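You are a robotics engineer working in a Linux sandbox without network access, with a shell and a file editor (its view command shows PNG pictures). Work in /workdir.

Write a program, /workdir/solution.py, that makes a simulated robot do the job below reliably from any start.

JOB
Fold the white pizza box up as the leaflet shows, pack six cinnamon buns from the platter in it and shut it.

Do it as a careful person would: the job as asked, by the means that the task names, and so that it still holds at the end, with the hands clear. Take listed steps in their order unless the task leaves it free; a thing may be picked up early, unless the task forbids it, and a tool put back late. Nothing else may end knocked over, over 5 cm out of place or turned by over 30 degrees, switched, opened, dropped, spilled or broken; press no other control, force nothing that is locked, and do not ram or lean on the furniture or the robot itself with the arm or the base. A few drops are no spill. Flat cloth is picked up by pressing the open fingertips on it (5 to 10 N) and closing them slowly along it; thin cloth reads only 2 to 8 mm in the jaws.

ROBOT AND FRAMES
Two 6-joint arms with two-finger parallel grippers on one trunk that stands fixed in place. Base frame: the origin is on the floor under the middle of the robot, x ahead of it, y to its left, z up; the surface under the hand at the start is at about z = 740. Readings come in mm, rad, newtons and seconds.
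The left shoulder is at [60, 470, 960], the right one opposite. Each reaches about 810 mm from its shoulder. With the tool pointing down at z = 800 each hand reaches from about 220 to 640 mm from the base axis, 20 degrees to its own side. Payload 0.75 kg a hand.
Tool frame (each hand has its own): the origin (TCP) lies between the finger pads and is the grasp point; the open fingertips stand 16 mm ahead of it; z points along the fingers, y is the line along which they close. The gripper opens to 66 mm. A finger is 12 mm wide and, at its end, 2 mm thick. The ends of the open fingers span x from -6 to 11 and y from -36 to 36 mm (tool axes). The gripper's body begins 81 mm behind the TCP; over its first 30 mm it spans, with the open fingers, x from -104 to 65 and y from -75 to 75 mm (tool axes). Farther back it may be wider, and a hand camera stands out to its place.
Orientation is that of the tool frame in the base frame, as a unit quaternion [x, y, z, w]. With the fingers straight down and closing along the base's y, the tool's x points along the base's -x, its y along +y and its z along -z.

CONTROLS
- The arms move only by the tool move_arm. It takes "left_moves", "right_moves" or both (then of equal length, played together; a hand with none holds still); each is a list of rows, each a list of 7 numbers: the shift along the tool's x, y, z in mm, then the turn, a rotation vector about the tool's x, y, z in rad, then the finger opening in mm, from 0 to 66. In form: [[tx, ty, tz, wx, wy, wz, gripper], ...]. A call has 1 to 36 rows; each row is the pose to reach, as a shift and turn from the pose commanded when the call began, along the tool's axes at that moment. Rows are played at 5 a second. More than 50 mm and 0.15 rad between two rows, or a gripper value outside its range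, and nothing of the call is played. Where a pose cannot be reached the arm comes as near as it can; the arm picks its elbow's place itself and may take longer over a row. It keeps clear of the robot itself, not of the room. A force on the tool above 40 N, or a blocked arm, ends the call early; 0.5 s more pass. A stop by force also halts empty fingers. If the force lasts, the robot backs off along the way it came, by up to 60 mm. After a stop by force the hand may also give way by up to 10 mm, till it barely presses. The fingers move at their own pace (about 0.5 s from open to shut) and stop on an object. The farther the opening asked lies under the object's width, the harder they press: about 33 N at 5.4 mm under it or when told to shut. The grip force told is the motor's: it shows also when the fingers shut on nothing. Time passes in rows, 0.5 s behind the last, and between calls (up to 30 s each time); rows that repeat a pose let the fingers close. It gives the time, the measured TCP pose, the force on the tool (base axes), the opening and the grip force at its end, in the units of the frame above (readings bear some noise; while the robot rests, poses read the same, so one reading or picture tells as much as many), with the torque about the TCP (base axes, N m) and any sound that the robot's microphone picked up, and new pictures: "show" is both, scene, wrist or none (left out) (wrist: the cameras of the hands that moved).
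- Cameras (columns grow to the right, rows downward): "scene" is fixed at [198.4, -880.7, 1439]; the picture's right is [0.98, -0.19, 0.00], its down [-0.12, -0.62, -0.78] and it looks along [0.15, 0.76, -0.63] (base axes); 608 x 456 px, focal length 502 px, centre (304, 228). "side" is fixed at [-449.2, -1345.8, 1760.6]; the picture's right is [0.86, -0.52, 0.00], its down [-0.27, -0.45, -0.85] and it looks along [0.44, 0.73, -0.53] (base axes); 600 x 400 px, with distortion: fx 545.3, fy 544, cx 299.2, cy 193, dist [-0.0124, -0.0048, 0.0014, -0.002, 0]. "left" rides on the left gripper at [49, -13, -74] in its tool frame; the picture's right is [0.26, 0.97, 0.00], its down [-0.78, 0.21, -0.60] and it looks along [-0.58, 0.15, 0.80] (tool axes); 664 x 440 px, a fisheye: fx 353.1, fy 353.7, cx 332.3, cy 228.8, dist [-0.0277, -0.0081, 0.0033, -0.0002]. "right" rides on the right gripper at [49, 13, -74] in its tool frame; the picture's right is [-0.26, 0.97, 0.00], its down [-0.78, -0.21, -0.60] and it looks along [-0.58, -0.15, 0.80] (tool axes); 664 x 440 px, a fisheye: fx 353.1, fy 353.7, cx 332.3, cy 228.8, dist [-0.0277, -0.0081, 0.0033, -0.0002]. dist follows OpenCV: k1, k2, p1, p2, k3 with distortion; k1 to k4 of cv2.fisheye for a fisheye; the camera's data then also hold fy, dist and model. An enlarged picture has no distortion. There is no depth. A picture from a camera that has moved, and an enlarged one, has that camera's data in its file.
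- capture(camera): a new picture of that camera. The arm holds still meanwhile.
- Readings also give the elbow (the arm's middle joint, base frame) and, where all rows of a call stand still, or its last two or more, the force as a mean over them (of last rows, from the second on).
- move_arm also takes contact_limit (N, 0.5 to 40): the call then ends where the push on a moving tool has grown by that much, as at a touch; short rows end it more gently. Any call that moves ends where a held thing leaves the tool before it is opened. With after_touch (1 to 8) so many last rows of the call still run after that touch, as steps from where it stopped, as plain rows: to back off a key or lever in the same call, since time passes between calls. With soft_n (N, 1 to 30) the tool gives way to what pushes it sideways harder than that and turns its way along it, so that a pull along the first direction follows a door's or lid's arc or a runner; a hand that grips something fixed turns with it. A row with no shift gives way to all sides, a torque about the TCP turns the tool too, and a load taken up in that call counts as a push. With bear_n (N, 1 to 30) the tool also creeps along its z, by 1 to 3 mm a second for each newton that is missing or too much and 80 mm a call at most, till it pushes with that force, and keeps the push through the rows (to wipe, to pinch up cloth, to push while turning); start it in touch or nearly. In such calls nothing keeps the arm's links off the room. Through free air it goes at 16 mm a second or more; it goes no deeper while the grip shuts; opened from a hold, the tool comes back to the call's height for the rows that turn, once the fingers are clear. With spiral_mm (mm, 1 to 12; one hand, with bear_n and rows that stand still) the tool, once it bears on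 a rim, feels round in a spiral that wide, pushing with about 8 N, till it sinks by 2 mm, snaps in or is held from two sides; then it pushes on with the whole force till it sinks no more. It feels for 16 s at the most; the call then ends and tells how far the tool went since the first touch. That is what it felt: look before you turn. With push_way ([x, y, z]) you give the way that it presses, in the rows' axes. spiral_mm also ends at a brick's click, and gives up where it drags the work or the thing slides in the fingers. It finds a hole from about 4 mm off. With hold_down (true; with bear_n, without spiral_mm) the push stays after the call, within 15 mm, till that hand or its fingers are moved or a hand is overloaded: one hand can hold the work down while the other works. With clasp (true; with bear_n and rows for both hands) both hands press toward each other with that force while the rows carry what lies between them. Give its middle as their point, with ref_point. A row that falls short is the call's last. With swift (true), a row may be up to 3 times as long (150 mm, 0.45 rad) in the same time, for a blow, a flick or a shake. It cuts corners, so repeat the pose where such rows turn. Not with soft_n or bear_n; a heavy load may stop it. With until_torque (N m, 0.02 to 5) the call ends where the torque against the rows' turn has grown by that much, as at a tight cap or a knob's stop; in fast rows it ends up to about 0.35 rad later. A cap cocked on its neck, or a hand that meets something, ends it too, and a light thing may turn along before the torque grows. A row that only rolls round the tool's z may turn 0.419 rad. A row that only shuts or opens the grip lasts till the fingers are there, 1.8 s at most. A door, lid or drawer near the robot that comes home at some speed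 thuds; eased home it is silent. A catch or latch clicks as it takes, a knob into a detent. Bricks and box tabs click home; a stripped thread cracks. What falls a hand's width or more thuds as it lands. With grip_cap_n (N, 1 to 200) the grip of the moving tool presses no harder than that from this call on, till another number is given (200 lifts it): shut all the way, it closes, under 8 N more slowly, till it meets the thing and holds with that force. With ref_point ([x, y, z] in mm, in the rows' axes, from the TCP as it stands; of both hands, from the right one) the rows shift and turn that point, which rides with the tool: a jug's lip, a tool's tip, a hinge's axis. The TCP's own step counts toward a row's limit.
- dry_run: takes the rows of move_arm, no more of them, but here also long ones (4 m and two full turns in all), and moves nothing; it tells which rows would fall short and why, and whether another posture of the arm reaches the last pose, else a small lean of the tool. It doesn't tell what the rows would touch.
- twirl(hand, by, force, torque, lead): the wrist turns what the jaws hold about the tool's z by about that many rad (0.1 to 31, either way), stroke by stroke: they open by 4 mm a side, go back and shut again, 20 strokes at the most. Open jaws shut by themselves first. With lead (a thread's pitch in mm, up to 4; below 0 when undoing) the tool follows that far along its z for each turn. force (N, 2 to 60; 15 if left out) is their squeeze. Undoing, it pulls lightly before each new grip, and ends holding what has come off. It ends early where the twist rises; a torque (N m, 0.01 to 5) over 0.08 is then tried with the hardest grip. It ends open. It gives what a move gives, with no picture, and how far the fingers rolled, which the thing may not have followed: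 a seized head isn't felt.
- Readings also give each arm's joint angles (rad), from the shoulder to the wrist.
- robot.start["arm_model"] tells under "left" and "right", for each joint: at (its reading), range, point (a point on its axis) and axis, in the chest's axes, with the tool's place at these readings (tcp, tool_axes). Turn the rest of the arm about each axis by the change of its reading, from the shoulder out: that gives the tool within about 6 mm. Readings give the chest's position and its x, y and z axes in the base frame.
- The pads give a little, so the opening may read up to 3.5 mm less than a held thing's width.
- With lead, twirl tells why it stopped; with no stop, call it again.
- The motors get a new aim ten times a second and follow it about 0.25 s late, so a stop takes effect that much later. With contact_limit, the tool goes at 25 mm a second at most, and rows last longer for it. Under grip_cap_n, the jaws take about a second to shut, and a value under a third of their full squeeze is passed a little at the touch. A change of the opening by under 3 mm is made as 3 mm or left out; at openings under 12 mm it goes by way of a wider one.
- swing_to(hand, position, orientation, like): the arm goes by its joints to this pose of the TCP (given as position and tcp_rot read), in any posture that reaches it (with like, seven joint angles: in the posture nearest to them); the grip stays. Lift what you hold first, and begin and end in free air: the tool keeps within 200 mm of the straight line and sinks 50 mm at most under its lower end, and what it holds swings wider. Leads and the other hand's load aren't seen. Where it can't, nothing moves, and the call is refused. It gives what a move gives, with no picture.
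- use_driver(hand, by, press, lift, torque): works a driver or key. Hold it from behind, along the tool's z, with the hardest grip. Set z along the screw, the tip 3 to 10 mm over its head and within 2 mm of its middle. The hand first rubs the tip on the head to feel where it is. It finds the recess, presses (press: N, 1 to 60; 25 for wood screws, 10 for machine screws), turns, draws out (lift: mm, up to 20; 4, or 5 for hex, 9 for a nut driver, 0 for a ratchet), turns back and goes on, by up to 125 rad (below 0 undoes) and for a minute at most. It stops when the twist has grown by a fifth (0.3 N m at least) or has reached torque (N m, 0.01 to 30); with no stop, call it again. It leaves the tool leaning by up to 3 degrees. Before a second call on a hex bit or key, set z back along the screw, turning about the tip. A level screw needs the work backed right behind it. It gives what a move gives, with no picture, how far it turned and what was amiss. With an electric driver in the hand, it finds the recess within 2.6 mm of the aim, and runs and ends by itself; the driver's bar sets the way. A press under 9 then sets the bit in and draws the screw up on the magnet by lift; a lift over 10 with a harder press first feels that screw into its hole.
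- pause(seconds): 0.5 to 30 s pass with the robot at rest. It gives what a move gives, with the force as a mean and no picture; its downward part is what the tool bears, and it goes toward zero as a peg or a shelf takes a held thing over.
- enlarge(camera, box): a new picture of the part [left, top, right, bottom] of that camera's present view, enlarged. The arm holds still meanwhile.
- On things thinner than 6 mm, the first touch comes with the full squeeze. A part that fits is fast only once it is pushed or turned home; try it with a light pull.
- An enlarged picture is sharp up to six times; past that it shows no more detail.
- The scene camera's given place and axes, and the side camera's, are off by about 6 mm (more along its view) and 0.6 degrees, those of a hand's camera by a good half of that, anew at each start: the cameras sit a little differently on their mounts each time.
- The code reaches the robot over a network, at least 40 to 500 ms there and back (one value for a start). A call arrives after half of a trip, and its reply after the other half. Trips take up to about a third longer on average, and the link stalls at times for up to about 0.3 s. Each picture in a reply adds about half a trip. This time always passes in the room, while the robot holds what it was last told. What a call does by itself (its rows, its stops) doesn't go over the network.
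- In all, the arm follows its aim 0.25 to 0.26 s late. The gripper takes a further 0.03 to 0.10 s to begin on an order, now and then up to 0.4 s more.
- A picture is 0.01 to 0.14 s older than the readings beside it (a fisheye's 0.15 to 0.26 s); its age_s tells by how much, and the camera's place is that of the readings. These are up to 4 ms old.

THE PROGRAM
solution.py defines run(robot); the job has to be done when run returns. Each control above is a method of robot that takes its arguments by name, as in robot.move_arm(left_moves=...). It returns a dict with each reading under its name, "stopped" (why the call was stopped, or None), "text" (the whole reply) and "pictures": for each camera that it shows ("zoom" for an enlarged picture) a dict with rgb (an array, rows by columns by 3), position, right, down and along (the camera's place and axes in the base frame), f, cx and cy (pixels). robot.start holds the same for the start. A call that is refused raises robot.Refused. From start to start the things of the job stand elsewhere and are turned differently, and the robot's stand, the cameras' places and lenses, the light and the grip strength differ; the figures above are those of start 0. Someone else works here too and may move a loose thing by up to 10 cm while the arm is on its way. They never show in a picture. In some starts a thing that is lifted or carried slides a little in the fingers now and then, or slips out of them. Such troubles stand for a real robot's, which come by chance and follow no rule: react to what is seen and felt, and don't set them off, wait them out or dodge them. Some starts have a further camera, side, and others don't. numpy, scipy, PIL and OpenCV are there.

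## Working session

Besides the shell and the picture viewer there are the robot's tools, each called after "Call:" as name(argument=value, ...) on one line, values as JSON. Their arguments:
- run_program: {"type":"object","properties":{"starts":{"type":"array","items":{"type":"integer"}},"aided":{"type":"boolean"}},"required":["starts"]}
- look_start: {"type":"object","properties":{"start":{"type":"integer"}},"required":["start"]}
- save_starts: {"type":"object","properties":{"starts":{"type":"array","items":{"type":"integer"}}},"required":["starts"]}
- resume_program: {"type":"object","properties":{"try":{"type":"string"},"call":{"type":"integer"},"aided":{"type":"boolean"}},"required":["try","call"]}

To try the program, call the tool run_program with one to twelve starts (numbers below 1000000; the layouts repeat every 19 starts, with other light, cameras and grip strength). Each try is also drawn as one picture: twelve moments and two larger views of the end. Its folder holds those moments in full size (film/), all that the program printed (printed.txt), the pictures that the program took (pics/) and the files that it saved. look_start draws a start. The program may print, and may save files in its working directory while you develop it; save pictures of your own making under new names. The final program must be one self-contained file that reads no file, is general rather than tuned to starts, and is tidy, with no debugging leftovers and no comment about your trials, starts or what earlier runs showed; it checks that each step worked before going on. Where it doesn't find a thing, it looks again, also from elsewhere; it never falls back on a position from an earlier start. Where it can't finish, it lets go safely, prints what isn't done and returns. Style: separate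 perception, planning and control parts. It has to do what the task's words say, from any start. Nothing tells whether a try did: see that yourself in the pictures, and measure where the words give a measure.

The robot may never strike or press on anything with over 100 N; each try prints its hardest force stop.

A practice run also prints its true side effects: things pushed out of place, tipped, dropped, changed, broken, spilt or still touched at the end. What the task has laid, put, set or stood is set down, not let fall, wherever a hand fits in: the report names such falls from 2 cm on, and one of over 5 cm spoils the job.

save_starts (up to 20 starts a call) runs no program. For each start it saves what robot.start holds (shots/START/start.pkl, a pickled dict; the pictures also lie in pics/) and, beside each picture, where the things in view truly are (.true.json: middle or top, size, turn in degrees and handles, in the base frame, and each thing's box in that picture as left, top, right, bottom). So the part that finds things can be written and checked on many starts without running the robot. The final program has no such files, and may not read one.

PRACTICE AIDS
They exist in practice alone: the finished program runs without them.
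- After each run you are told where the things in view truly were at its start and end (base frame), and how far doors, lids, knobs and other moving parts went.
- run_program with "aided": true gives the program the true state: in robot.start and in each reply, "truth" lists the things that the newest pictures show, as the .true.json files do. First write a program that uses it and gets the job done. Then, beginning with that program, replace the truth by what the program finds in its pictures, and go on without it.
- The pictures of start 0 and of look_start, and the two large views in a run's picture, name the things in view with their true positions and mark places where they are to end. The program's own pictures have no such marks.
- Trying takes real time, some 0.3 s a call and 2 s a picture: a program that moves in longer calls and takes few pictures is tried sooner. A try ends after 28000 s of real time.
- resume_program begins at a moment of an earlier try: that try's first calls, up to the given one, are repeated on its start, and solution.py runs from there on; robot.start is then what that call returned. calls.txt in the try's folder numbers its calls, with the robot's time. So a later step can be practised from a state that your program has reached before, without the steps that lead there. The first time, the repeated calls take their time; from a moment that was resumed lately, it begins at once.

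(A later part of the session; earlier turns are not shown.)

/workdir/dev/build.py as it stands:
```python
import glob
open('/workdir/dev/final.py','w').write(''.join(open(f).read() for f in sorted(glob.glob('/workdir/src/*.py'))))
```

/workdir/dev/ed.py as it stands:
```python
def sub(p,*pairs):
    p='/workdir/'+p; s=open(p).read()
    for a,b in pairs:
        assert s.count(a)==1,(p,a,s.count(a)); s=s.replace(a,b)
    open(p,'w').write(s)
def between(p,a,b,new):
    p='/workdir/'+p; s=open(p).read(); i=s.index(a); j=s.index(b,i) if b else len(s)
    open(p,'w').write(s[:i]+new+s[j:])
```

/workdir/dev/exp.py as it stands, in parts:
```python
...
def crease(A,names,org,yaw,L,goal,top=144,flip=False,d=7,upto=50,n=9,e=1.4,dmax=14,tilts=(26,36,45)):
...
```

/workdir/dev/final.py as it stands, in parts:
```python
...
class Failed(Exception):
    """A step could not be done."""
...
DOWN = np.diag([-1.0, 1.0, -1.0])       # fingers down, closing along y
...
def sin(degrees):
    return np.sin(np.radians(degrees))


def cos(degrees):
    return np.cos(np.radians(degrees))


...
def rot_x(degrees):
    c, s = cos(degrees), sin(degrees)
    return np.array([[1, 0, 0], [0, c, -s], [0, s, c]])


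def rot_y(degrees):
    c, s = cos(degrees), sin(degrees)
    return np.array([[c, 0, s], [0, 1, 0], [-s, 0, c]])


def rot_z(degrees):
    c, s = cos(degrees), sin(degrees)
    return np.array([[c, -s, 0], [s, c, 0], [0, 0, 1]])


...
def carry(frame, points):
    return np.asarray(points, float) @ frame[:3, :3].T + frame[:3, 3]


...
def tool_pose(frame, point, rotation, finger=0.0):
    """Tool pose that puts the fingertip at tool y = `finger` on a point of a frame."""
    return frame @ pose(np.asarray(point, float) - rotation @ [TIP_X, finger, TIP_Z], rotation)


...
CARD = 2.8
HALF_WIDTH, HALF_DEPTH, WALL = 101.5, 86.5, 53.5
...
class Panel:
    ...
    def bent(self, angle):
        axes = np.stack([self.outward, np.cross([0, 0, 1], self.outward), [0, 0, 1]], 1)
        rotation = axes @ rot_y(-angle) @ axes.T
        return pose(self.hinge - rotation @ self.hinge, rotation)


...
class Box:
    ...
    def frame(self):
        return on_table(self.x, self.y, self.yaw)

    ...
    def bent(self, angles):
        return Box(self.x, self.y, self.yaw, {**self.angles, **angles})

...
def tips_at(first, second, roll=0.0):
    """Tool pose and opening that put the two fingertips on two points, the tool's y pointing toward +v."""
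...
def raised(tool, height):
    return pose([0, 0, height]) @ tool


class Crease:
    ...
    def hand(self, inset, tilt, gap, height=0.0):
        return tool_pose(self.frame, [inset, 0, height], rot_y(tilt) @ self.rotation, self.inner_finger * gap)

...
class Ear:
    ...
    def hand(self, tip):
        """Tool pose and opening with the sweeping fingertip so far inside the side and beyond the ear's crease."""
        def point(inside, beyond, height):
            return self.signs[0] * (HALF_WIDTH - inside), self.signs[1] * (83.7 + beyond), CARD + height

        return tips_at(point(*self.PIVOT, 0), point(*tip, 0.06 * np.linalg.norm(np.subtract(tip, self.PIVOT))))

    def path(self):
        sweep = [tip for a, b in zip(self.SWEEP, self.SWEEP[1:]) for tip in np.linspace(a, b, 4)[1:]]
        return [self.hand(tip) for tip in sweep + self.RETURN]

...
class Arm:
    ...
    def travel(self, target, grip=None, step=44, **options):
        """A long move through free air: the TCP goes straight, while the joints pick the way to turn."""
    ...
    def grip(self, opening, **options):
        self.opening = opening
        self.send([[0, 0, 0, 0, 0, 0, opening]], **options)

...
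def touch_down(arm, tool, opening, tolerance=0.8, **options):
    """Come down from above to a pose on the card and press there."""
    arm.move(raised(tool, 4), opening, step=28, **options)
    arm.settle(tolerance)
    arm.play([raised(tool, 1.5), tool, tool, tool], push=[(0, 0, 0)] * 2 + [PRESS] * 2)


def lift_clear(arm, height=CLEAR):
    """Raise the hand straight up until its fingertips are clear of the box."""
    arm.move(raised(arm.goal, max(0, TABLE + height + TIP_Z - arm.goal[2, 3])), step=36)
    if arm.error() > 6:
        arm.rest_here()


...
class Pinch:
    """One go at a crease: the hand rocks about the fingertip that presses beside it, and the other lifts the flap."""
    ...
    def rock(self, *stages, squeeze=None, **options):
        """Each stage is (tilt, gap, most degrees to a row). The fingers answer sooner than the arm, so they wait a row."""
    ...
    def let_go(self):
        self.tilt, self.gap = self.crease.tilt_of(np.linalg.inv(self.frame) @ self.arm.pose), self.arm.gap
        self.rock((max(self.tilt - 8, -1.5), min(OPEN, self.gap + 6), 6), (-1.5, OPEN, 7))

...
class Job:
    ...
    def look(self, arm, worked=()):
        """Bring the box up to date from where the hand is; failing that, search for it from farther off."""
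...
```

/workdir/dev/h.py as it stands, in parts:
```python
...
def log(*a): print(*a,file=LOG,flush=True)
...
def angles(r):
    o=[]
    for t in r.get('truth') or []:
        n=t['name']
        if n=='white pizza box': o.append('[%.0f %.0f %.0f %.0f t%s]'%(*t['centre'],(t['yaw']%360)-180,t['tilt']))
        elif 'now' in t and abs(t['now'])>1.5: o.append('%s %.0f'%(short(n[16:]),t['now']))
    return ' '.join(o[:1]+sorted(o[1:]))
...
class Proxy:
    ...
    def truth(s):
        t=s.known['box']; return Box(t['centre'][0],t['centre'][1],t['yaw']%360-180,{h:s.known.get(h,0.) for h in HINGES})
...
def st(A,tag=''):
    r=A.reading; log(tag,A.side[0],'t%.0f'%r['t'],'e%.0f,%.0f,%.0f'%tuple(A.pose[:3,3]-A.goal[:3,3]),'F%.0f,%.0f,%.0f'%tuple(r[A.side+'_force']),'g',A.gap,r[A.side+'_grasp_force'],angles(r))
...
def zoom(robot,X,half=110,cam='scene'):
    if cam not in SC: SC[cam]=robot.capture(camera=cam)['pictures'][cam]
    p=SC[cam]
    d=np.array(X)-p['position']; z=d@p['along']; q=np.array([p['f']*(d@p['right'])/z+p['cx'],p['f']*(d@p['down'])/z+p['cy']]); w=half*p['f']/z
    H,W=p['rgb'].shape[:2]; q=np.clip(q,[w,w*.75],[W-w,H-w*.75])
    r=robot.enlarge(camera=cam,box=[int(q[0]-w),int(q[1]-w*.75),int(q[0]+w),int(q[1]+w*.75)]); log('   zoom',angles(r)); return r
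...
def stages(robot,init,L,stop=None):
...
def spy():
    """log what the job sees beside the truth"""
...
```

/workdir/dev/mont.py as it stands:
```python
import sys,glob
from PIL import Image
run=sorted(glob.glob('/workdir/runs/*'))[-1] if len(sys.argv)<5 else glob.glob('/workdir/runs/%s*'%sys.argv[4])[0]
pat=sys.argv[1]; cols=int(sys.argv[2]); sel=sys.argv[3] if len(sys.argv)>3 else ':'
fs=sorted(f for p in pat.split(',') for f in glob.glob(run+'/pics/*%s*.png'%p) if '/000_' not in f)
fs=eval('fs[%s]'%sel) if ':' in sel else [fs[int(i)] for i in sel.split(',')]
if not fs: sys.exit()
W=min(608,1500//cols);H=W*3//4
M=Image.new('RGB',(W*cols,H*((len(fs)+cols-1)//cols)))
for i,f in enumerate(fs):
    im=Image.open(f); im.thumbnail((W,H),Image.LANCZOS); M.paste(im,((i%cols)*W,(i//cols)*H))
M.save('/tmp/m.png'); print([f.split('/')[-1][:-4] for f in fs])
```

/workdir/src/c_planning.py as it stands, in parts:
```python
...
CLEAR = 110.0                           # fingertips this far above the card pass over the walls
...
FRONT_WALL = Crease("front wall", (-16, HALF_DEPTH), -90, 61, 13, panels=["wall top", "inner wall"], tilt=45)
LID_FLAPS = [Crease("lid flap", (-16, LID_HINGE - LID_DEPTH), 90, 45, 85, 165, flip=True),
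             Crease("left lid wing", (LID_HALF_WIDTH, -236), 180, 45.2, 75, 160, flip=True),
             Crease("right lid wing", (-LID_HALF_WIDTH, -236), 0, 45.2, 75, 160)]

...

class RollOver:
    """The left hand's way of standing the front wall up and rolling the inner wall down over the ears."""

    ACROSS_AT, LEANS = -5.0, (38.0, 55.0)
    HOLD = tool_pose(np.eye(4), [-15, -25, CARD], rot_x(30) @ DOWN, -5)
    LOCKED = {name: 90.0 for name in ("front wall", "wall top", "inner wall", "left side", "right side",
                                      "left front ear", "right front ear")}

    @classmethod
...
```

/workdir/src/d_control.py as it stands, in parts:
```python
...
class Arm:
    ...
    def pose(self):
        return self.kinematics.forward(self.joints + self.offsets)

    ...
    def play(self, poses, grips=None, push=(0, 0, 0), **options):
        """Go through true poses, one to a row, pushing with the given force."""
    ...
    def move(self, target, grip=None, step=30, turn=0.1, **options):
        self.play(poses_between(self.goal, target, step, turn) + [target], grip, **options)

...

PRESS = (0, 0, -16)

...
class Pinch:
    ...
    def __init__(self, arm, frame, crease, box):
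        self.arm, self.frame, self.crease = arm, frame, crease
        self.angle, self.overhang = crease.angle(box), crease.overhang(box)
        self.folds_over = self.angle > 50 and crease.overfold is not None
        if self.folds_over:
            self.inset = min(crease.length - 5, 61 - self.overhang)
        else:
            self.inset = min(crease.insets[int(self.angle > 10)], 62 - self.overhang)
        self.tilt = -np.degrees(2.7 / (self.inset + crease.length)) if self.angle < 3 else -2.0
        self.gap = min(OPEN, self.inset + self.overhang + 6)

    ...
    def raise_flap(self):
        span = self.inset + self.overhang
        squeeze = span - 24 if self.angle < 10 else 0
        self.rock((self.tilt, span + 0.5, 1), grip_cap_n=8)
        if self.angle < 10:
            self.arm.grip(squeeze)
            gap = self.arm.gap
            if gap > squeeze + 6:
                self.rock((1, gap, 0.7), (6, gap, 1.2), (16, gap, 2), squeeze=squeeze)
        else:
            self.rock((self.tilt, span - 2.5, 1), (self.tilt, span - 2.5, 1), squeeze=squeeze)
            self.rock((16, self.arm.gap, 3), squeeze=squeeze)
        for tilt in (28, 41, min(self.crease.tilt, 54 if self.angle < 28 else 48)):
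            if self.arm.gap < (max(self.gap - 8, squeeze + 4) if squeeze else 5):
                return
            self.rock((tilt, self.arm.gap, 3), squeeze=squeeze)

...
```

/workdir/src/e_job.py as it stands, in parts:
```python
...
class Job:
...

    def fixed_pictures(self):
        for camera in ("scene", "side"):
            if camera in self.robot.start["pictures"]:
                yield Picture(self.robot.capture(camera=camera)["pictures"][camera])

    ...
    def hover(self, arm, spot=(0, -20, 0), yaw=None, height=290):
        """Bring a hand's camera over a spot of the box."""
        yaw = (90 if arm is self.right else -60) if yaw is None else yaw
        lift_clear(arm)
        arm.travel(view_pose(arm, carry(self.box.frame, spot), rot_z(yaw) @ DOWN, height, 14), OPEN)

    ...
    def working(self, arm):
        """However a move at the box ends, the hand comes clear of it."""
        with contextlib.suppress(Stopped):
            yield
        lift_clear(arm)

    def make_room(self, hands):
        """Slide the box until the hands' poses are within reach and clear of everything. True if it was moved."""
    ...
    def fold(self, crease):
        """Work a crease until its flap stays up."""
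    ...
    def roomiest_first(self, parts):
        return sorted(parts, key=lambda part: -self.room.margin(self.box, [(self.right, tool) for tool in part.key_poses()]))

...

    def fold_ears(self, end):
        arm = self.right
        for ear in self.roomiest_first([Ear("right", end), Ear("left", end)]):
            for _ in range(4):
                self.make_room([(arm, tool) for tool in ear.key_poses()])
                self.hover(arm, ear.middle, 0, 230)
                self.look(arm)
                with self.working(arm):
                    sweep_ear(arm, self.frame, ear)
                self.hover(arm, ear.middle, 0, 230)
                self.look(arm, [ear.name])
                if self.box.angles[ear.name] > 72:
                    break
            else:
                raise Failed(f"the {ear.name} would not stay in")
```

```bash
cd /workdir
cat >> dev/x.py <<'E'
def bench(J):
    R=J.right; c=LID_FLAPS[1]
    for cap,F,dt in ((8,16,0),(8,22,0),(12,22,-.6)):
        R.travel(J.frame@c.hand(7,0,OPEN,CLEAR),OPEN); J.box=J.box.bent({c.name:0.}); J.look(R)
        p=Pinch(R,J.frame,c,J.box); p.tilt+=dt; final.PRESS=(0,0,-F)
        R.travel(raised(p.hand(p.tilt,p.gap),75),p.gap); touch_down(R,p.hand(p.tilt,p.gap),p.gap)
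        def s(tag):
            T=np.linalg.inv(J.frame@c.frame)@R.pose; B=J.robot.truth()
            log(tag,' '.join('(%.1f,%.1f)'%tuple(carry(T,[TIP_X,k*R.gap/2,TIP_Z])[[0,2]]) for k in (-1,1)),'g',R.gap,R.reading['right_grasp_force'],'F%.0f,%.0f,%.0f'%tuple(R.reading['right_force']),'w',J.robot.known.get(c.name),B.x)
        span=p.inset+p.overhang; s('down'); p.rock((p.tilt,span+.5,1),grip_cap_n=cap); s('near')
        R.grip(span-24); s('grip'); g=R.gap
        if cap==8 and F==16: zoom(J.robot,carry(J.frame,[125,-236,5]),50)
        for t,pace in ((-1,.7),(1,.7),(3,1),(6,1.2),(10,2),(16,2)):
            p.rock((t,g,pace),squeeze=span-24); s('t%d'%t)
            if R.gap<g-8: break
        p.let_go(); lift_clear(R)
E
cat > solution.py <<'E'
import sys; sys.path.insert(0,'/workdir/dev')
from x import *
spy()
def run(robot): stages(robot,Job,[('bears',bears),('bench',bench)])
E
```

```text
(no output)
```

Call:
resume_program(try="059_start12", call=618, aided=true)

```text
start 12: the program ran to its end; ended at 1212 s after 57 calls; force stops 0; side effects: none; picture: runs/060_start12/film.png
truly, at the start (base frame, mm): white pizza box middle [437.0, -230.0, 741.0], turned -178.0 degrees; cinnamon bun middle [392.0, 38.0, 762.0], turned 165.0 degrees; white pizza box inside top [437.0, -231.0, 743.0], turned -178.0 degrees; cinnamon bun middle [561.0, 63.0, 762.0], turned 73.0 degrees; cinnamon bun middle [477.0, 50.0, 762.0], turned -61.0 degrees; cinnamon bun middle [548.0, 146.0, 762.0], turned 6.0 degrees; cinnamon bun middle [380.0, 121.0, 762.0], turned 98.0 degrees; cinnamon bun middle [464.0, 133.0, 762.0], turned -128.0 degrees; white pizza box right front ear middle [305.0, -122.0, 741.0], turned to -0.0 degrees (shut 90.0,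 open 0.0); white pizza box right side middle [309.0, -234.0, 741.0], turned to 0.0 degrees (shut 90.0, open 0.0); white pizza box front wall middle [433.0, -116.0, 741.0], turned to -0.0 degrees (shut 90.0, open 0.0); white pizza box wall top middle [432.0, -86.0, 741.0], turned to -0.0 degrees (shut 90.0, open 0.0); white pizza box inner wall middle [431.0, -57.0, 741.0], turned to -0.0 degrees (shut 90.0, open 0.0); white pizza box right back ear middle [314.0, -347.0, 741.0], turned to 0.0 degrees (shut 90.0, open 0.0); white pizza box back wall middle [441.0, -343.0, 741.0], turned to -0.0 degrees (shut 90.0, open 0.0); platter middle [470.0, 92.0, 745.0], turned -82.0 degrees
truly, at the end (base frame, mm): white pizza box middle [303.0, -170.0, 742.0], turned -179.0 degrees; cinnamon bun middle [392.0, 38.0, 762.0], turned 165.0 degrees; white pizza box inside top [303.0, -172.0, 743.0], turned -179.0 degrees; cinnamon bun middle [561.0, 63.0, 762.0], turned 73.0 degrees; cinnamon bun middle [477.0, 50.0, 762.0], turned -61.0 degrees; cinnamon bun middle [548.0, 146.0, 762.0], turned 6.0 degrees; cinnamon bun middle [380.0, 121.0, 762.0], turned 98.0 degrees; cinnamon bun middle [464.0, 133.0, 762.0], turned -128.0 degrees; white pizza box left lid wing middle [425.0, -392.0, 744.0], turned to 7.3 degrees (shut 90.0, open 0.0); white pizza box lid middle [307.0, -391.0, 741.0], turned to 0.0 degrees (shut 90.0, open 0.0); white pizza box left back ear middle [377.0, -253.0, 769.0], turned to 86.7 degrees (shut 90.0, open 0.0); white pizza box lid flap middle [310.0, -495.0, 742.0], turned to 0.1 degrees (shut 90.0, open 0.0); white pizza box back wall middle [305.0, -283.0, 742.0], turned to -0.0 degrees (shut 90.0, open 0.0); white pizza box left side middle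 [404.0, -168.0, 768.0], turned to 89.0 degrees (shut 90.0, open 0.0); white pizza box right lid wing middle [190.0, -397.0, 742.0], turned to 0.1 degrees (shut 90.0, open 0.0); white pizza box right back ear middle [202.0, -285.0, 768.0], turned to -3.0 degrees (shut 90.0, open 0.0)
truly, parts that move: white pizza box right front ear turns from 90 (shut) to 0 (open) degrees: -0 at the start, -0 to -0 on the way, -0 at the end; white pizza box right side turns from 90 (shut) to 0 (open) degrees: 0 at the start, 0 to 89 on the way, 89 at the end; white pizza box front wall turns from 90 (shut) to 0 (open) degrees: -0 at the start, -0 to 89.5 on the way, 89.5 at the end; white pizza box wall top turns from 90 (shut) to 0 (open) degrees: -0 at the start, -0 to 84.1 on the way, 84.1 at the end; white pizza box inner wall turns from 90 (shut) to 0 (open) degrees: -0 at the start, -0 to 95.1 on the way, 95.1 at the end; white pizza box right back ear turns from 90 (shut) to 0 (open) degrees: 0 at the start, -3 to 0 on the way, -3 at the end; white pizza box back wall turns from 90 (shut) to 0 (open) degrees: -0 at the start, -0 to -0 on the way, -0 at the end; white pizza box left side turns from 90 (shut) to 0 (open) degrees: 89 at the start, 89 to 89 on the way, 89 at the end
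```

```bash
cd /workdir; dev/M; python3 dev/mont.py zoom 3
```

```text
runs/060_start12
== bench
look 620 r t1116 [309 -170 2] d3,-2,-1 z-0.5 a0.0,0.0 
down (-51.4,-2.0) (6.6,0.8) g 58.0 0.1 F5,1,18 w 0.1 309.0
near (-47.1,-1.6) (6.0,0.8) g 53.2 0.1 F6,0,17 w 0.1 309.0
grip (-44.9,-1.9) (6.1,0.6) g 51.0 9.2 F4,-1,19 w 0.1 309.0
   zoom [309 -170 742 2 t0] lbe 87 rbe -3
t-1 (-44.8,-0.3) (6.0,0.9) g 50.8 8.6 F7,0,18 w 1.9 309.0
t1 (-44.8,1.5) (6.0,0.9) g 50.8 8.6 F6,0,19 w 4.2 309.0
t3 (-44.8,3.3) (5.9,0.8) g 50.8 7.9 F7,0,18 w 6.5 309.0
t6 (-44.3,5.9) (6.0,0.7) g 50.6 8.0 F6,1,19 w 10.1 309.0
t10 (-43.8,9.5) (5.9,0.8) g 50.4 7.0 F6,-1,19 w 14.5 309.0
t16 (-24.7,8.9) (4.7,1.1) g 30.4 1.5 F-6,-1,25 w 0.1 310.0
   top tilt 16 g 30 llw 0
look 640 r t1148 [308 -170 1] d2,-1,-0 z-0.4 a0.0,0.0 
down (-51.9,-2.2) (5.2,0.6) g 57.2 0.0 F-1,1,25 w 0.1 308.0
near (-48.4,-1.7) (5.3,0.6) g 53.8 0.0 F9,-1,20 w 0.1 308.0
grip (-44.7,-1.6) (5.1,0.7) g 49.8 5.8 F6,0,23 w 0.3 308.0
t-1 (-44.6,-0.1) (5.2,0.8) g 49.8 5.9 F10,0,20 w 2.1 308.0
t1 (-44.5,1.7) (5.2,0.7) g 49.8 5.4 F10,-1,20 w 4.4 307.0
t3 (-44.4,3.8) (5.1,0.8) g 49.6 4.9 F11,-0,19 w 7.1 307.0
t6 (-44.0,6.1) (5.3,0.7) g 49.6 4.7 F10,0,20 w 10.3 307.0
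t10 (-43.4,9.6) (5.0,0.7) g 49.2 8.8 F10,0,20 w 14.5 307.0
t16 (-41.8,14.6) (5.1,1.0) g 48.8 7.8 F12,1,19 w 21.2 307.0
   top tilt 16 g 49 llw 21
look 658 r t1179 [306 -170 1] d3,-1,-0 z-0.2 a0.0,-0.0 llw 0/5
down (-55.5,-2.4) (3.2,0.7) g 58.8 0.0 F0,-0,24 w 5.1 306.0
near (-51.4,-2.0) (1.1,0.7) g 52.6 0.1 F11,0,17 w 5.1 306.0
grip (-44.7,-2.0) (0.9,0.5) g 45.6 10.0 F5,0,20 w 5.2 306.0
t-1 (-44.6,0.1) (1.0,0.4) g 45.6 9.7 F12,1,17 w 8.0 306.0
t1 (-44.6,2.0) (1.0,0.7) g 45.6 10.1 F12,1,18 w 10.2 306.0
t3 (-44.7,3.7) (0.7,0.8) g 45.4 9.7 F12,0,16 w 12.2 306.0
t6 (-44.0,6.0) (0.9,0.8) g 45.2 9.6 F13,1,16 w 15.4 306.0
t10 (-43.1,9.0) (1.3,0.7) g 45.2 10.5 F12,1,16 w 19.6 306.0
t16 (-41.8,13.7) (1.1,0.9) g 44.8 9.7 F12,2,15 w 25.8 306.0
   top tilt 16 g 45 llw 26
CKPT bench call 675 t1212 real 107 [303 -170 742 1 t0] lbe 87 llw 7 rbe -3
['702_zoom']
```

```bash
cd /workdir
python3 - <<'E'
import sys; sys.path.insert(0,'dev')
from ed import *
sub('src/d_control.py',
("PRESS = (0, 0, -16)","PRESS = (0, 0, -20)"),
("crease.insets[int(self.angle > 10)]","crease.insets[not self.flat]"),
("        self.folds_over = self.angle > 50 and crease.overfold is not None\n","        self.flat, self.folds_over = self.angle < 14, self.angle > 50 and crease.overfold is not None\n"),
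("if self.angle < 3 else -2.0","if self.flat else -2.0"),
("squeeze = span - 24 if self.angle < 10 else 0","squeeze = span - 24 if self.flat else 0"),
("""        self.rock((self.tilt, span + 0.5, 1), grip_cap_n=8)
        if self.angle < 10:""","""        self.rock((self.tilt, span + 0.5, 1), grip_cap_n=12 if self.flat else 8)
        if self.flat:"""),
)
sub('src/c_planning.py',
("""class RollOver:""",'''class BackEar:
    """A back ear is swept in by the closed fingertips, while the other hand presses on the base."""

    HOLD = tool_pose(np.eye(4), [-5, 30, CARD + 1], rot_x(-22) @ DOWN @ rot_y(-15))
    RADIUS, HEIGHT = 40.0, 34.0

    def __init__(self, hand):
        self.name, self.sign = f"{hand} back ear", 1 if hand == "left" else -1

    def hand(self, angle):
        point = [self.sign * (HALF_WIDTH - self.RADIUS * sin(angle)), -83.7 - self.RADIUS * cos(angle), self.HEIGHT]
        return tool_pose(np.eye(4), point, rot_x(15) @ DOWN)

    def path(self):
        return [self.hand(angle) for angle in (*range(-30, 131, 10), 138, 144, 147, 147, 147, *range(130, 50, -12))]

    def key_poses(self):
        return [self.hand(angle) for angle in (-35, 90, 147)]


class RollOver:'''),
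("45, 85, 165, flip=True)","45, 88, 172, flip=True)"),("45.2, 75, 160, flip=True)","45.2, 86, 172, flip=True)"),("45.2, 75, 160)]","45.2, 86, 172)]"))
sub('src/e_job.py',
("""    def fold_ears(self, end):""",'''    def fold_back_ears(self):
        for ear in self.roomiest_first([BackEar("right"), BackEar("left")]):
            for _ in range(3):
                self.make_room([(self.left, ear.HOLD)] + [(self.right, tool) for tool in ear.key_poses()])
                self.hover(self.right, (0, -60, 0), 0)
                self.look(self.right)
                with self.working(self.left), self.working(self.right):
                    hold_down(self.left, self.frame @ ear.HOLD)
                    sweep_back_ear(self.right, self.frame, ear)
                self.stand_by(self.left)
                self.box = self.box.bent({ear.name: 88.0})
                self.hover(self.right, (0, -60, 0), 0)
                self.look(self.right, [ear.name])
                if self.box.angles[ear.name] > 83:
                    break
            else:
                raise Failed(f"the {ear.name} would not stay in")

    def fold_ears(self, end):'''),
("""    def fixed_pictures(self):""",'''    def stand_by(self, arm):
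        lift_clear(arm)
        arm.travel(pose([300, 150, 930], rot_z(-30) @ DOWN))

    def fixed_pictures(self):'''))
open('src/d_control.py','a').write('''

def hold_down(arm, tool):
    """Press the closed fingertips on the card, and stay so."""
    arm.travel(raised(tool, CLEAR), 0, grip_cap_n=20)
    arm.move(tool)
    arm.play([tool] * 2, push=PRESS)


def sweep_back_ear(arm, frame, ear):
    start = frame @ ear.hand(-35)
    arm.travel(raised(start, CLEAR - ear.HEIGHT), 0, grip_cap_n=20)
    arm.move(start)
    arm.play([frame @ tool for tool in ear.path()])
''')
E
python3 dev/build.py
cat >> dev/x.py <<'E'
def bears2(J):
    f=J.roomiest_first; J.roomiest_first=lambda parts:parts[:1]; J.fold_back_ears(); del J.roomiest_first
def flaps(J):
    for c in J.roomiest_first(LID_FLAPS): J.fold(c)
    zoom(J.robot,carry(J.box.frame,[0,-160,30]),220)
E
cat > solution.py <<'E'
import sys; sys.path.insert(0,'/workdir/dev')
from x import *
spy()
def run(robot): stages(robot,Job,[('bears',bears),('bears2',bears2),('flaps',flaps)])
E
```

```text
(no output)
```

Call:
resume_program(try="059_start12", call=618, aided=true)

```text
start 12: the program ran to its end; ended at 1599 s after 259 calls; force stops 2, the hardest at 51 N; side effects: none; picture: runs/061_start12/film.png
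truly, at the start (base frame, mm): white pizza box middle [437.0, -230.0, 741.0], turned -178.0 degrees; cinnamon bun middle [392.0, 38.0, 762.0], turned 165.0 degrees; white pizza box inside top [437.0, -231.0, 743.0], turned -178.0 degrees; cinnamon bun middle [561.0, 63.0, 762.0], turned 73.0 degrees; cinnamon bun middle [477.0, 50.0, 762.0], turned -61.0 degrees; cinnamon bun middle [548.0, 146.0, 762.0], turned 6.0 degrees; cinnamon bun middle [380.0, 121.0, 762.0], turned 98.0 degrees; cinnamon bun middle [464.0, 133.0, 762.0], turned -128.0 degrees; white pizza box right front ear middle [305.0, -122.0, 741.0], turned to -0.0 degrees (shut 90.0, open 0.0); white pizza box right side middle [309.0, -234.0, 741.0], turned to 0.0 degrees (shut 90.0, open 0.0); white pizza box front wall middle [433.0, -116.0, 741.0], turned to -0.0 degrees (shut 90.0, open 0.0); white pizza box wall top middle [432.0, -86.0, 741.0], turned to -0.0 degrees (shut 90.0, open 0.0); white pizza box inner wall middle [431.0, -57.0, 741.0], turned to -0.0 degrees (shut 90.0, open 0.0); white pizza box right back ear middle [314.0, -347.0, 741.0], turned to 0.0 degrees (shut 90.0, open 0.0); white pizza box back wall middle [441.0, -343.0, 741.0], turned to -0.0 degrees (shut 90.0, open 0.0); platter middle [470.0, 92.0, 745.0], turned -82.0 degrees
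truly, at the end (base frame, mm): white pizza box middle [433.0, -172.0, 742.0], turned -171.0 degrees; cinnamon bun middle [392.0, 38.0, 762.0], turned 165.0 degrees; white pizza box inside top [433.0, -173.0, 743.0], turned -171.0 degrees; cinnamon bun middle [561.0, 63.0, 762.0], turned 73.0 degrees; cinnamon bun middle [477.0, 50.0, 762.0], turned -61.0 degrees; cinnamon bun middle [548.0, 146.0, 762.0], turned 6.0 degrees; cinnamon bun middle [380.0, 121.0, 762.0], turned 98.0 degrees; cinnamon bun middle [464.0, 133.0, 762.0], turned -128.0 degrees; white pizza box right lid wing middle [373.0, -409.0, 762.0], turned to 89.9 degrees (shut 90.0, open 0.0); white pizza box lid flap middle [481.0, -470.0, 764.0], turned to 91.5 degrees (shut 90.0, open 0.0); white pizza box lid middle [468.0, -390.0, 741.0], turned to 0.0 degrees (shut 90.0, open 0.0); white pizza box right back ear middle [374.0, -268.0, 769.0], turned to 85.1 degrees (shut 90.0, open 0.0); white pizza box back wall middle [451.0, -284.0, 742.0], turned to -0.0 degrees (shut 90.0, open 0.0); white pizza box left lid wing middle [565.0, -378.0, 762.0], turned to 88.5 degrees (shut 90.0, open 0.0); white pizza box left back ear middle [518.0, -244.0, 769.0], turned to 86.1 degrees (shut 90.0, open 0.0); white pizza box right side middle [332.0, -188.0, 768.0], turned to 89.0 degrees (shut 90.0, open 0.0)
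truly, parts that move: white pizza box right front ear turns from 90 (shut) to 0 (open) degrees: -0 at the start, -0 to 89.6 on the way, 89.6 at the end; white pizza box right side turns from 90 (shut) to 0 (open) degrees: 0 at the start, 0 to 89.1 on the way, 89 at the end; white pizza box front wall turns from 90 (shut) to 0 (open) degrees: -0 at the start, -0 to 89.5 on the way, 89.5 at the end; white pizza box wall top turns from 90 (shut) to 0 (open) degrees: -0 at the start, -0 to 84.1 on the way, 83.9 at the end; white pizza box inner wall turns from 90 (shut) to 0 (open) degrees: -0 at the start, -0 to 95.3 on the way, 95.3 at the end; white pizza box right back ear turns from 90 (shut) to 0 (open) degrees: 0 at the start, -3 to 85.7 on the way, 85.1 at the end; white pizza box back wall turns from 90 (shut) to 0 (open) degrees: -0 at the start, -0.1 to 0.5 on the way, -0 at the end; white pizza box left back ear turns from 90 (shut) to 0 (open) degrees: 86.8 at the start, 86.1 to 86.8 on the way, 86.1 at the end
```

```bash
cd /workdir; dev/M | grep -v '   down'; python3 dev/mont.py zoom 3
```

```text
runs/061_start12
== bears2
slide left side [ 390. -132.] 1
look 627 r t1130 [385 -126 2] d2,-2,-1 z0.1 a0.0,0.0  
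look 630 r t1136 [385 -126 2] d2,-3,-1 z-0.2 a-0.0,0.0  
look 643 r t1163 [383 -122 2] d2,-3,-0 z-0.0 a0.0,0.0   rbe 82/81
look 646 r t1166 [383 -122 2] d2,-3,-0 z-0.3 a0.0,0.0  
look 659 r t1193 [380 -118 2] d3,-3,-0 z-0.2 a0.0,0.0   rbe 86/86
CKPT bears2 call 660 t1195 real 79 [380 -118 742 2 t0] lbe 87 rbe 86 
== flaps
look 662 r t1197 [380 -118 2] d3,-3,-0 z0.1 a0.0,-0.0 
   top tilt 54 g 42 lf 57
look 677 r t1229 [380 -118 2] d3,-3,-0 z-0.2 a-0.0,-0.0  lf 23/24
   top tilt 54 g 35 lf 88
look 692 r t1254 [379 -116 2] d3,-4,-0 z0.3 a0.0,0.0   lf 45/45
   top tilt 28 g 2 lf 116
look 705 r t1277 [378 -108 2] d2,-4,-0 z0.3 a0.0,0.0   lf 60/60
   top tilt 42 g 9 lf 164
look 715 r t1295 [377 -108 2] d3,-3,-0 z0.1 a0.0,-0.0  lf 86/87
   top tilt 42 g 8 lf 166
look 725 r t1313 [376 -106 2] d3,-4,-1 z0.1 a0.0,0.0  lf 91/92
look 727 r t1318 [376 -106 2] d4,-2,-1 z0.2 a0.0,0.0 
   top tilt 28 g 29 llw 7
look 740 r t1345 [375 -106 2] d3,-2,-1 z0.2 a0.0,0.0  llw 6/7
   top tilt 54 g 41 llw 64
look 755 r t1377 [370 -106 1] d3,-2,-1 z0.4 a-0.0,0.0  llw 32/31
   top tilt 41 g 2 llw 129
look 769 r t1402 [364 -106 0] d3,-2,-1 z0.2 a-0.0,-0.0  llw 68/67
   top tilt 42 g 9 llw 168
look 779 r t1420 [362 -106 -1] d4,-2,-0 z-0.1 a0.0,-0.0  llw 89/89
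slide left side [ 414. -196.] 0
look 788 r t1436 [413 -192 0] d2,-2,-1 z0.0 a0.0,0.0 wt 89/84 
look 790 r t1439 [413 -192 0] d3,-2,-1 z-0.4 a-0.0,0.0 
   top tilt 16 g 41 rlw 3
look 802 r t1464 [411 -193 -1] d3,-2,-0 z-0.3 a-0.0,0.0 rlw 3/3
   top tilt 54 g 41 rlw 62
look 817 r t1495 [409 -193 -1] d3,-2,-0 z-0.0 a-0.0,0.0 rlw 29/29
   top tilt 41 g 4 rlw 124
  . 829 r t1518 F-6,-2,4 g 60.8 0.0 stopped in row 15 (right hand): the force on the tool passed its limit at 51 N (the readings are fro  [409 -192 74
look 831 r t1520 [409 -192 0] d4,-3,-0 z-0.3 a-0.0,0.0 rlw 63/63
  . 838 r t1532 F6,1,5 g 40.8 7.9 stopped in row 12 (right hand): the force on the tool passed its limit at 40 N (the readings are fro  [418 -180 742 
   top tilt 42 g 41 rlw 50
look 841 r t1536 [419 -180 6] d3,-2,-1 z-0.0 a0.0,0.0 rlw 44/44
   top tilt 28 g 2 rlw 116
look 854 r t1560 [426 -177 7] d3,-3,-0 z-0.2 a-0.0,0.0 rlw 57/57
   top tilt 42 g 9 rlw 151
look 864 r t1578 [430 -172 9] d4,-2,-0 z-0.4 a-0.0,0.0 rlw 79/79
   top tilt 42 g 10 rlw 165
look 874 r t1596 [433 -172 9] d3,-2,-0 z-0.4 a-0.0,0.0 rlw 90/90
   zoom [433 -172 742 9 t0] lbe 86 lf 92 llw 88 rbe 85 rlw 90 
CKPT flaps call 877 t1599 real 440 [433 -172 742 9 t0] lbe 86 lf 92 llw 88 rbe 85 rlw 90 
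['955_zoom']
```

```bash
cd /workdir
cat >> dev/x.py <<'E'
BW=np.array([-HALF_DEPTH,CARD/2])
def lidpt(bw,lid,along,off):
    """(v,h) of a point `along` the lid from its hinge and `off` to its inner side"""
    t=bw+lid
    return BW+54*np.array([-cos(bw),sin(bw)])+along*np.array([-cos(t),sin(t)])+off*np.array([sin(t),cos(t)])
def vhand(p,lean,finger=0,u=0): return tool_pose(np.eye(4),[u,*p],rot_x(-lean)@DOWN,finger)
def side(J): zoom(J.robot,carry(J.box.frame,[0,-30,70]),230)
def backwall(J):
    R,L=J.right,J.left; J.robot.verbose=False
    P=[vhand(lidpt(a,0,162,24),a/6) for a in range(0,91,5)]
    J.make_room([(L,BackEar.HOLD),(R,P[0]),(R,P[-1])]); J.hover(R,(0,-200,0),0); J.look(R)
    hold_down(L,J.frame@BackEar.HOLD); st(L,'hold')
    R.travel(raised(J.frame@P[0],80),44); R.move(J.frame@P[0]); R.grip(0,grip_cap_n=10); st(R,'grip')
    for k in (1,7,13):
        R.play([J.frame@p for p in P[k:k+6]]); st(R,'lift')
    side(J); R.grip(30); st(R,'open'); R.move(raised(R.goal,40),OPEN); st(R,'off'); J.robot.pause(seconds=2); side(J)
def shut(J):
    R,L=J.right,J.left; B=J.robot.truth(); b0,l0=B.angles['back wall'],B.angles['lid']
    def push(bw,lid,lean,along=140): return vhand(lidpt(bw,lid,along,-1.4),lean,-33)
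    start=push(b0-5,l0,-35)
    above=start@pose([0,0,-70]); R.travel(raised(J.frame@above,60),OPEN,grip_cap_n=20); R.move(J.frame@above); R.move(J.frame@start); st(R,'under')
    R.play([J.frame@push(a,l0*(90-a)/(90-b0),-35*(90-a)/(95-b0)) for a in np.linspace(b0,90,10)]); st(R,'up')
    R.play([J.frame@push(90,a,0,140-a/4) for a in range(5,31,5)]); st(R,'30'); side(J)
    lift_clear(L,70); L.move(pose([0,150,20])@L.goal); J.stand_by(L); st(L,'L off')
    for a0 in (35,50):
        R.play([J.frame@push(90,a,0,140-a/4) for a in range(a0,a0+11,5)]); st(R,'%d'%(a0+10))
    side(J)
    def tuck(a,flap):
        h=lidpt(90,a,162,0); t=90+a+flap; front=h+16*np.array([-cos(t),sin(t)])-1.4*np.array([sin(t),cos(t)])
        return tips_at([0,*lidpt(90,a,124,-1.4)],[0,*front])
    p,g=tuck(66,104); R.play([J.frame@p@pose([0,(OPEN-g)/2,0])]*2,OPEN); st(R,'pre'); R.play([J.frame@p]*3,g); st(R,'tuck')
    for a in (70,74,78,81):
        p,g=tuck(a,104); R.play([J.frame@p]*2,g); st(R,'t%d'%a)
    side(J)
    R.play([J.frame@vhand(lidpt(90,81,124,-1.4),0,-33)]*3,OPEN); st(R,'open')
    J.robot.verbose=True
    R.play([J.frame@vhand(lidpt(90,a,124,-1.4),-6,-33) for a in (83,85,87,89,90)],OPEN); R.play([R.goal]*3,push=(0,0,-8)); st(R,'down'); side(J)
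    lift_clear(R,150); J.robot.pause(seconds=3); side(J)
E
cat > solution.py <<'E'
import sys; sys.path.insert(0,'/workdir/dev')
from x import *
spy()
def run(robot): stages(robot,Job,[('flaps',flaps),('backwall',backwall),('shut',shut)])
E
```

```text
(no output)
```

Call:
resume_program(try="061_start12", call=877, aided=true)

```text
start 12: the program ran to its end; ended at 1692 s after 56 calls; force stops 2, the hardest at 51 N; side effects: buns board was pushed out of place; picture: runs/062_start12/film.png
truly, at the start (base frame, mm): white pizza box middle [437.0, -230.0, 741.0], turned -178.0 degrees; cinnamon bun middle [392.0, 38.0, 762.0], turned 165.0 degrees; white pizza box inside top [437.0, -231.0, 743.0], turned -178.0 degrees; cinnamon bun middle [561.0, 63.0, 762.0], turned 73.0 degrees; cinnamon bun middle [477.0, 50.0, 762.0], turned -61.0 degrees; cinnamon bun middle [548.0, 146.0, 762.0], turned 6.0 degrees; cinnamon bun middle [380.0, 121.0, 762.0], turned 98.0 degrees; cinnamon bun middle [464.0, 133.0, 762.0], turned -128.0 degrees; white pizza box right front ear middle [305.0, -122.0, 741.0], turned to -0.0 degrees (shut 90.0, open 0.0); white pizza box right side middle [309.0, -234.0, 741.0], turned to 0.0 degrees (shut 90.0, open 0.0); white pizza box front wall middle [433.0, -116.0, 741.0], turned to -0.0 degrees (shut 90.0, open 0.0); white pizza box wall top middle [432.0, -86.0, 741.0], turned to -0.0 degrees (shut 90.0, open 0.0); white pizza box inner wall middle [431.0, -57.0, 741.0], turned to -0.0 degrees (shut 90.0, open 0.0); white pizza box right back ear middle [314.0, -347.0, 741.0], turned to 0.0 degrees (shut 90.0, open 0.0); white pizza box back wall middle [441.0, -343.0, 741.0], turned to -0.0 degrees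 (shut 90.0, open 0.0); platter middle [470.0, 92.0, 745.0], turned -82.0 degrees
truly, at the end (base frame, mm): white pizza box middle [374.0, -11.0, 741.0], turned 168.0 degrees; cinnamon bun middle [407.0, 114.0, 762.0], turned 146.0 degrees; white pizza box inside top [374.0, -13.0, 743.0], turned 168.0 degrees; cinnamon bun middle [573.0, 81.0, 762.0], turned 53.0 degrees; cinnamon bun middle [490.0, 98.0, 762.0], turned -81.0 degrees; cinnamon bun middle [590.0, 163.0, 762.0], turned -14.0 degrees; cinnamon bun middle [423.0, 196.0, 762.0], turned 79.0 degrees; cinnamon bun middle [507.0, 180.0, 762.0], turned -148.0 degrees; white pizza box left back ear middle [427.0, -110.0, 768.0], turned to 86.0 degrees (shut 90.0, open 0.0); white pizza box left side middle [474.0, -32.0, 768.0], turned to 89.2 degrees (shut 90.0, open 0.0); white pizza box back wall middle [351.0, -121.0, 748.0], turned to 13.2 degrees (shut 90.0, open 0.0); white pizza box wall top middle [391.0, 71.0, 795.0], turned to 83.8 degrees (shut 90.0, open 0.0); white pizza box right back ear middle [285.0, -80.0, 769.0], turned to 85.2 degrees (shut 90.0, open 0.0); white pizza box right front ear middle [320.0, 86.0, 769.0], turned to 89.6 degrees (shut 90.0, open 0.0); white pizza box left lid wing middle [429.0, -221.0, 821.0], turned to 88.5 degrees (shut 90.0, open 0.0); white pizza box inner wall middle [391.0, 67.0, 769.0], turned to 95.4 degrees (shut 90.0, open 0.0)
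truly, parts that move: white pizza box right front ear turns from 90 (shut) to 0 (open) degrees: -0 at the start, -0 to 89.6 on the way, 89.6 at the end; white pizza box right side turns from 90 (shut) to 0 (open) degrees: 0 at the start, 0 to 89.1 on the way, 88.9 at the end; white pizza box front wall turns from 90 (shut) to 0 (open) degrees: -0 at the start, -0 to 89.5 on the way, 89.5 at the end; white pizza box wall top turns from 90 (shut) to 0 (open) degrees: -0 at the start, -0 to 84.1 on the way, 83.8 at the end; white pizza box inner wall turns from 90 (shut) to 0 (open) degrees: -0 at the start, -0 to 95.4 on the way, 95.4 at the end; white pizza box right back ear turns from 90 (shut) to 0 (open) degrees: 0 at the start, -3 to 85.7 on the way, 85.2 at the end; white pizza box back wall turns from 90 (shut) to 0 (open) degrees: -0 at the start, -0.1 to 13.2 on the way, 13.2 at the end; white pizza box left back ear turns from 90 (shut) to 0 (open) degrees: 86.8 at the start, 86 to 86.8 on the way, 86 at the end
```

```bash
cd /workdir; dev/M | grep -v '   down'; python3 dev/mont.py zoom 4
```

```text
runs/062_start12
== backwall
slide left side [ 384. -132.] -4
look 886 r t1614 [386 -131 -3] d3,-2,-1 z0.0 a0.0,0.0 wt 88/84 
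look 889 r t1620 [386 -131 -3] d4,-3,-0 z-0.6 a-0.0,-0.0 
hold l t1627 e2,-3,3 F-6,10,22 g 0.0 0.1 [386 -131 741 -3 t0] lbe 86 rbe 85 
grip r t1634 e2,-0,-2 F0,2,2 g 2.2 11.4 [386 -131 741 -3 t0] lf 89 
lift r t1636 e1,-8,-3 F-2,-5,-6 g 2.6 11.6 [386 -132 741 -3 t0] l 18 lf 66 
lift r t1638 e1,-4,-2 F-9,-7,-3 g 2.4 11.7 [386 -132 741 -3 t0] l 53 lf 29 
lift r t1640 e0,-4,-2 F-9,-11,-4 g 2.4 11.5 [386 -132 741 -3 t0] l 64 
   zoom [386 -132 741 -3 t0] l 64 
open r t1644 e-0,-5,-1 F-4,-5,-1 g 30.4 0.4 [386 -132 741 -3 t0] l 60 lf 42 
off r t1645 e1,-1,0 F-1,-1,-6 g 66.0 0.0 [386 -132 741 -3 t0] lbe 86 rbe 86 
   zoom [386 -132 741 -3 t0] rbe 86 
CKPT backwall call 905 t1650 real 63 [386 -132 741 -3 t0] rbe 86 
== shut
under r t1656 e2,-1,0 F1,-1,5 g 66.0 0.0 [386 -132 741 -3 t0] l 22 lf 43 
up r t1659 e-1,-0,-0 F-8,-7,-2 g 66.0 0.0 [386 -132 741 -3 t0] rbe 86 
30 r t1661 e0,-1,-2 F-9,-10,-2 g 66.0 0.0 [386 -132 741 -3 t0] rbe 86 
   zoom [386 -132 741 -3 t0] rbe 86 
L off l t1668 e-2,2,0 F7,-8,-0 g 0.6 0.0 [374 -11 741 -12 t0] bw 13 l 24 lbe 86 lf 43 llw 88 rbe 85 
45 r t1670 e-1,-1,-1 F-9,-11,-0 g 66.0 0.1 [374 -11 741 -12 t0] bw 13 l 24 lbe 86 llw 88 rbe 85 
60 r t1671 e0,-1,-2 F-10,-12,1 g 66.0 0.1 [374 -11 741 -12 t0] bw 13 l 24 lbe 86 llw 88 rbe 85 
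   zoom [374 -11 741 -12 t0] bw 13 l 24 lbe 86 llw 88 rbe 85 
pre r t1673 e-1,-0,-1 F-10,-12,1 g 66.0 0.1 [374 -11 741 -12 t0] bw 13 l 24 lbe 86 llw 88 rbe 85 
tuck r t1674 e1,-1,-1 F7,9,-2 g 39.4 0.2 [374 -11 741 -12 t0] bw 13 l 24 lbe 86 llw 88 rbe 85 
t70 r t1675 e-1,0,-2 F-9,-13,-0 g 39.4 0.0 [374 -11 741 -12 t0] bw 13 l 24 lbe 86 llw 88 rbe 85 
t74 r t1676 e-1,-0,-2 F-11,-14,-0 g 39.4 0.1 [374 -11 741 -12 t0] bw 13 l 24 lbe 86 llw 88 rbe 85 
t78 r t1678 e-1,-1,-2 F-10,-14,1 g 39.4 0.0 [374 -11 741 -12 t0] bw 13 l 24 lbe 86 llw 88 rbe 85 
t81 r t1679 e-0,-1,-1 F-11,-16,1 g 39.4 0.1 [374 -11 741 -12 t0] bw 13 l 24 lbe 86 llw 88 rbe 85 
   zoom [374 -11 741 -12 t0] bw 13 l 24 lbe 86 llw 88 rbe 85 
open r t1681 e1,-1,-1 F11,14,-3 g 66.0 0.1 [374 -11 741 -12 t0] bw 13 lbe 86 rbe 85 
  . 927 r t1683 F2,2,4 g 66.0 0.0   [374 -11 741 -12 t0] bw 13 lbe 86 rbe 85 
  . 928 r t1684 F2,3,4 g 66.0 0.2   [374 -11 741 -12 t0] bw 13 lbe 86 rbe 85 
down r t1684 e-3,-3,-9 F2,3,4 g 66.0 0.2 [374 -11 741 -12 t0] bw 13 lbe 86 rbe 85 
   zoom [374 -11 741 -12 t0] bw 13 lbe 86 rbe 85 
  . 930 r t1687 F-0,-1,-6 g 66.0 0.1   [374 -11 741 -12 t0] bw 13 l 24 lbe 86 llw 88 rbe 85 
   zoom [374 -11 741 -12 t0] bw 13 l 24 lbe 86 llw 88 rbe 85 
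CKPT shut call 933 t1692 real 40 [374 -11 741 -12 t0] bw 13 lbe 86 llw 88 rbe 85 
['1006_zoom', '1010_zoom', '1013_zoom', '981_zoom', '985_zoom', '992_zoom', '999_zoom']
```

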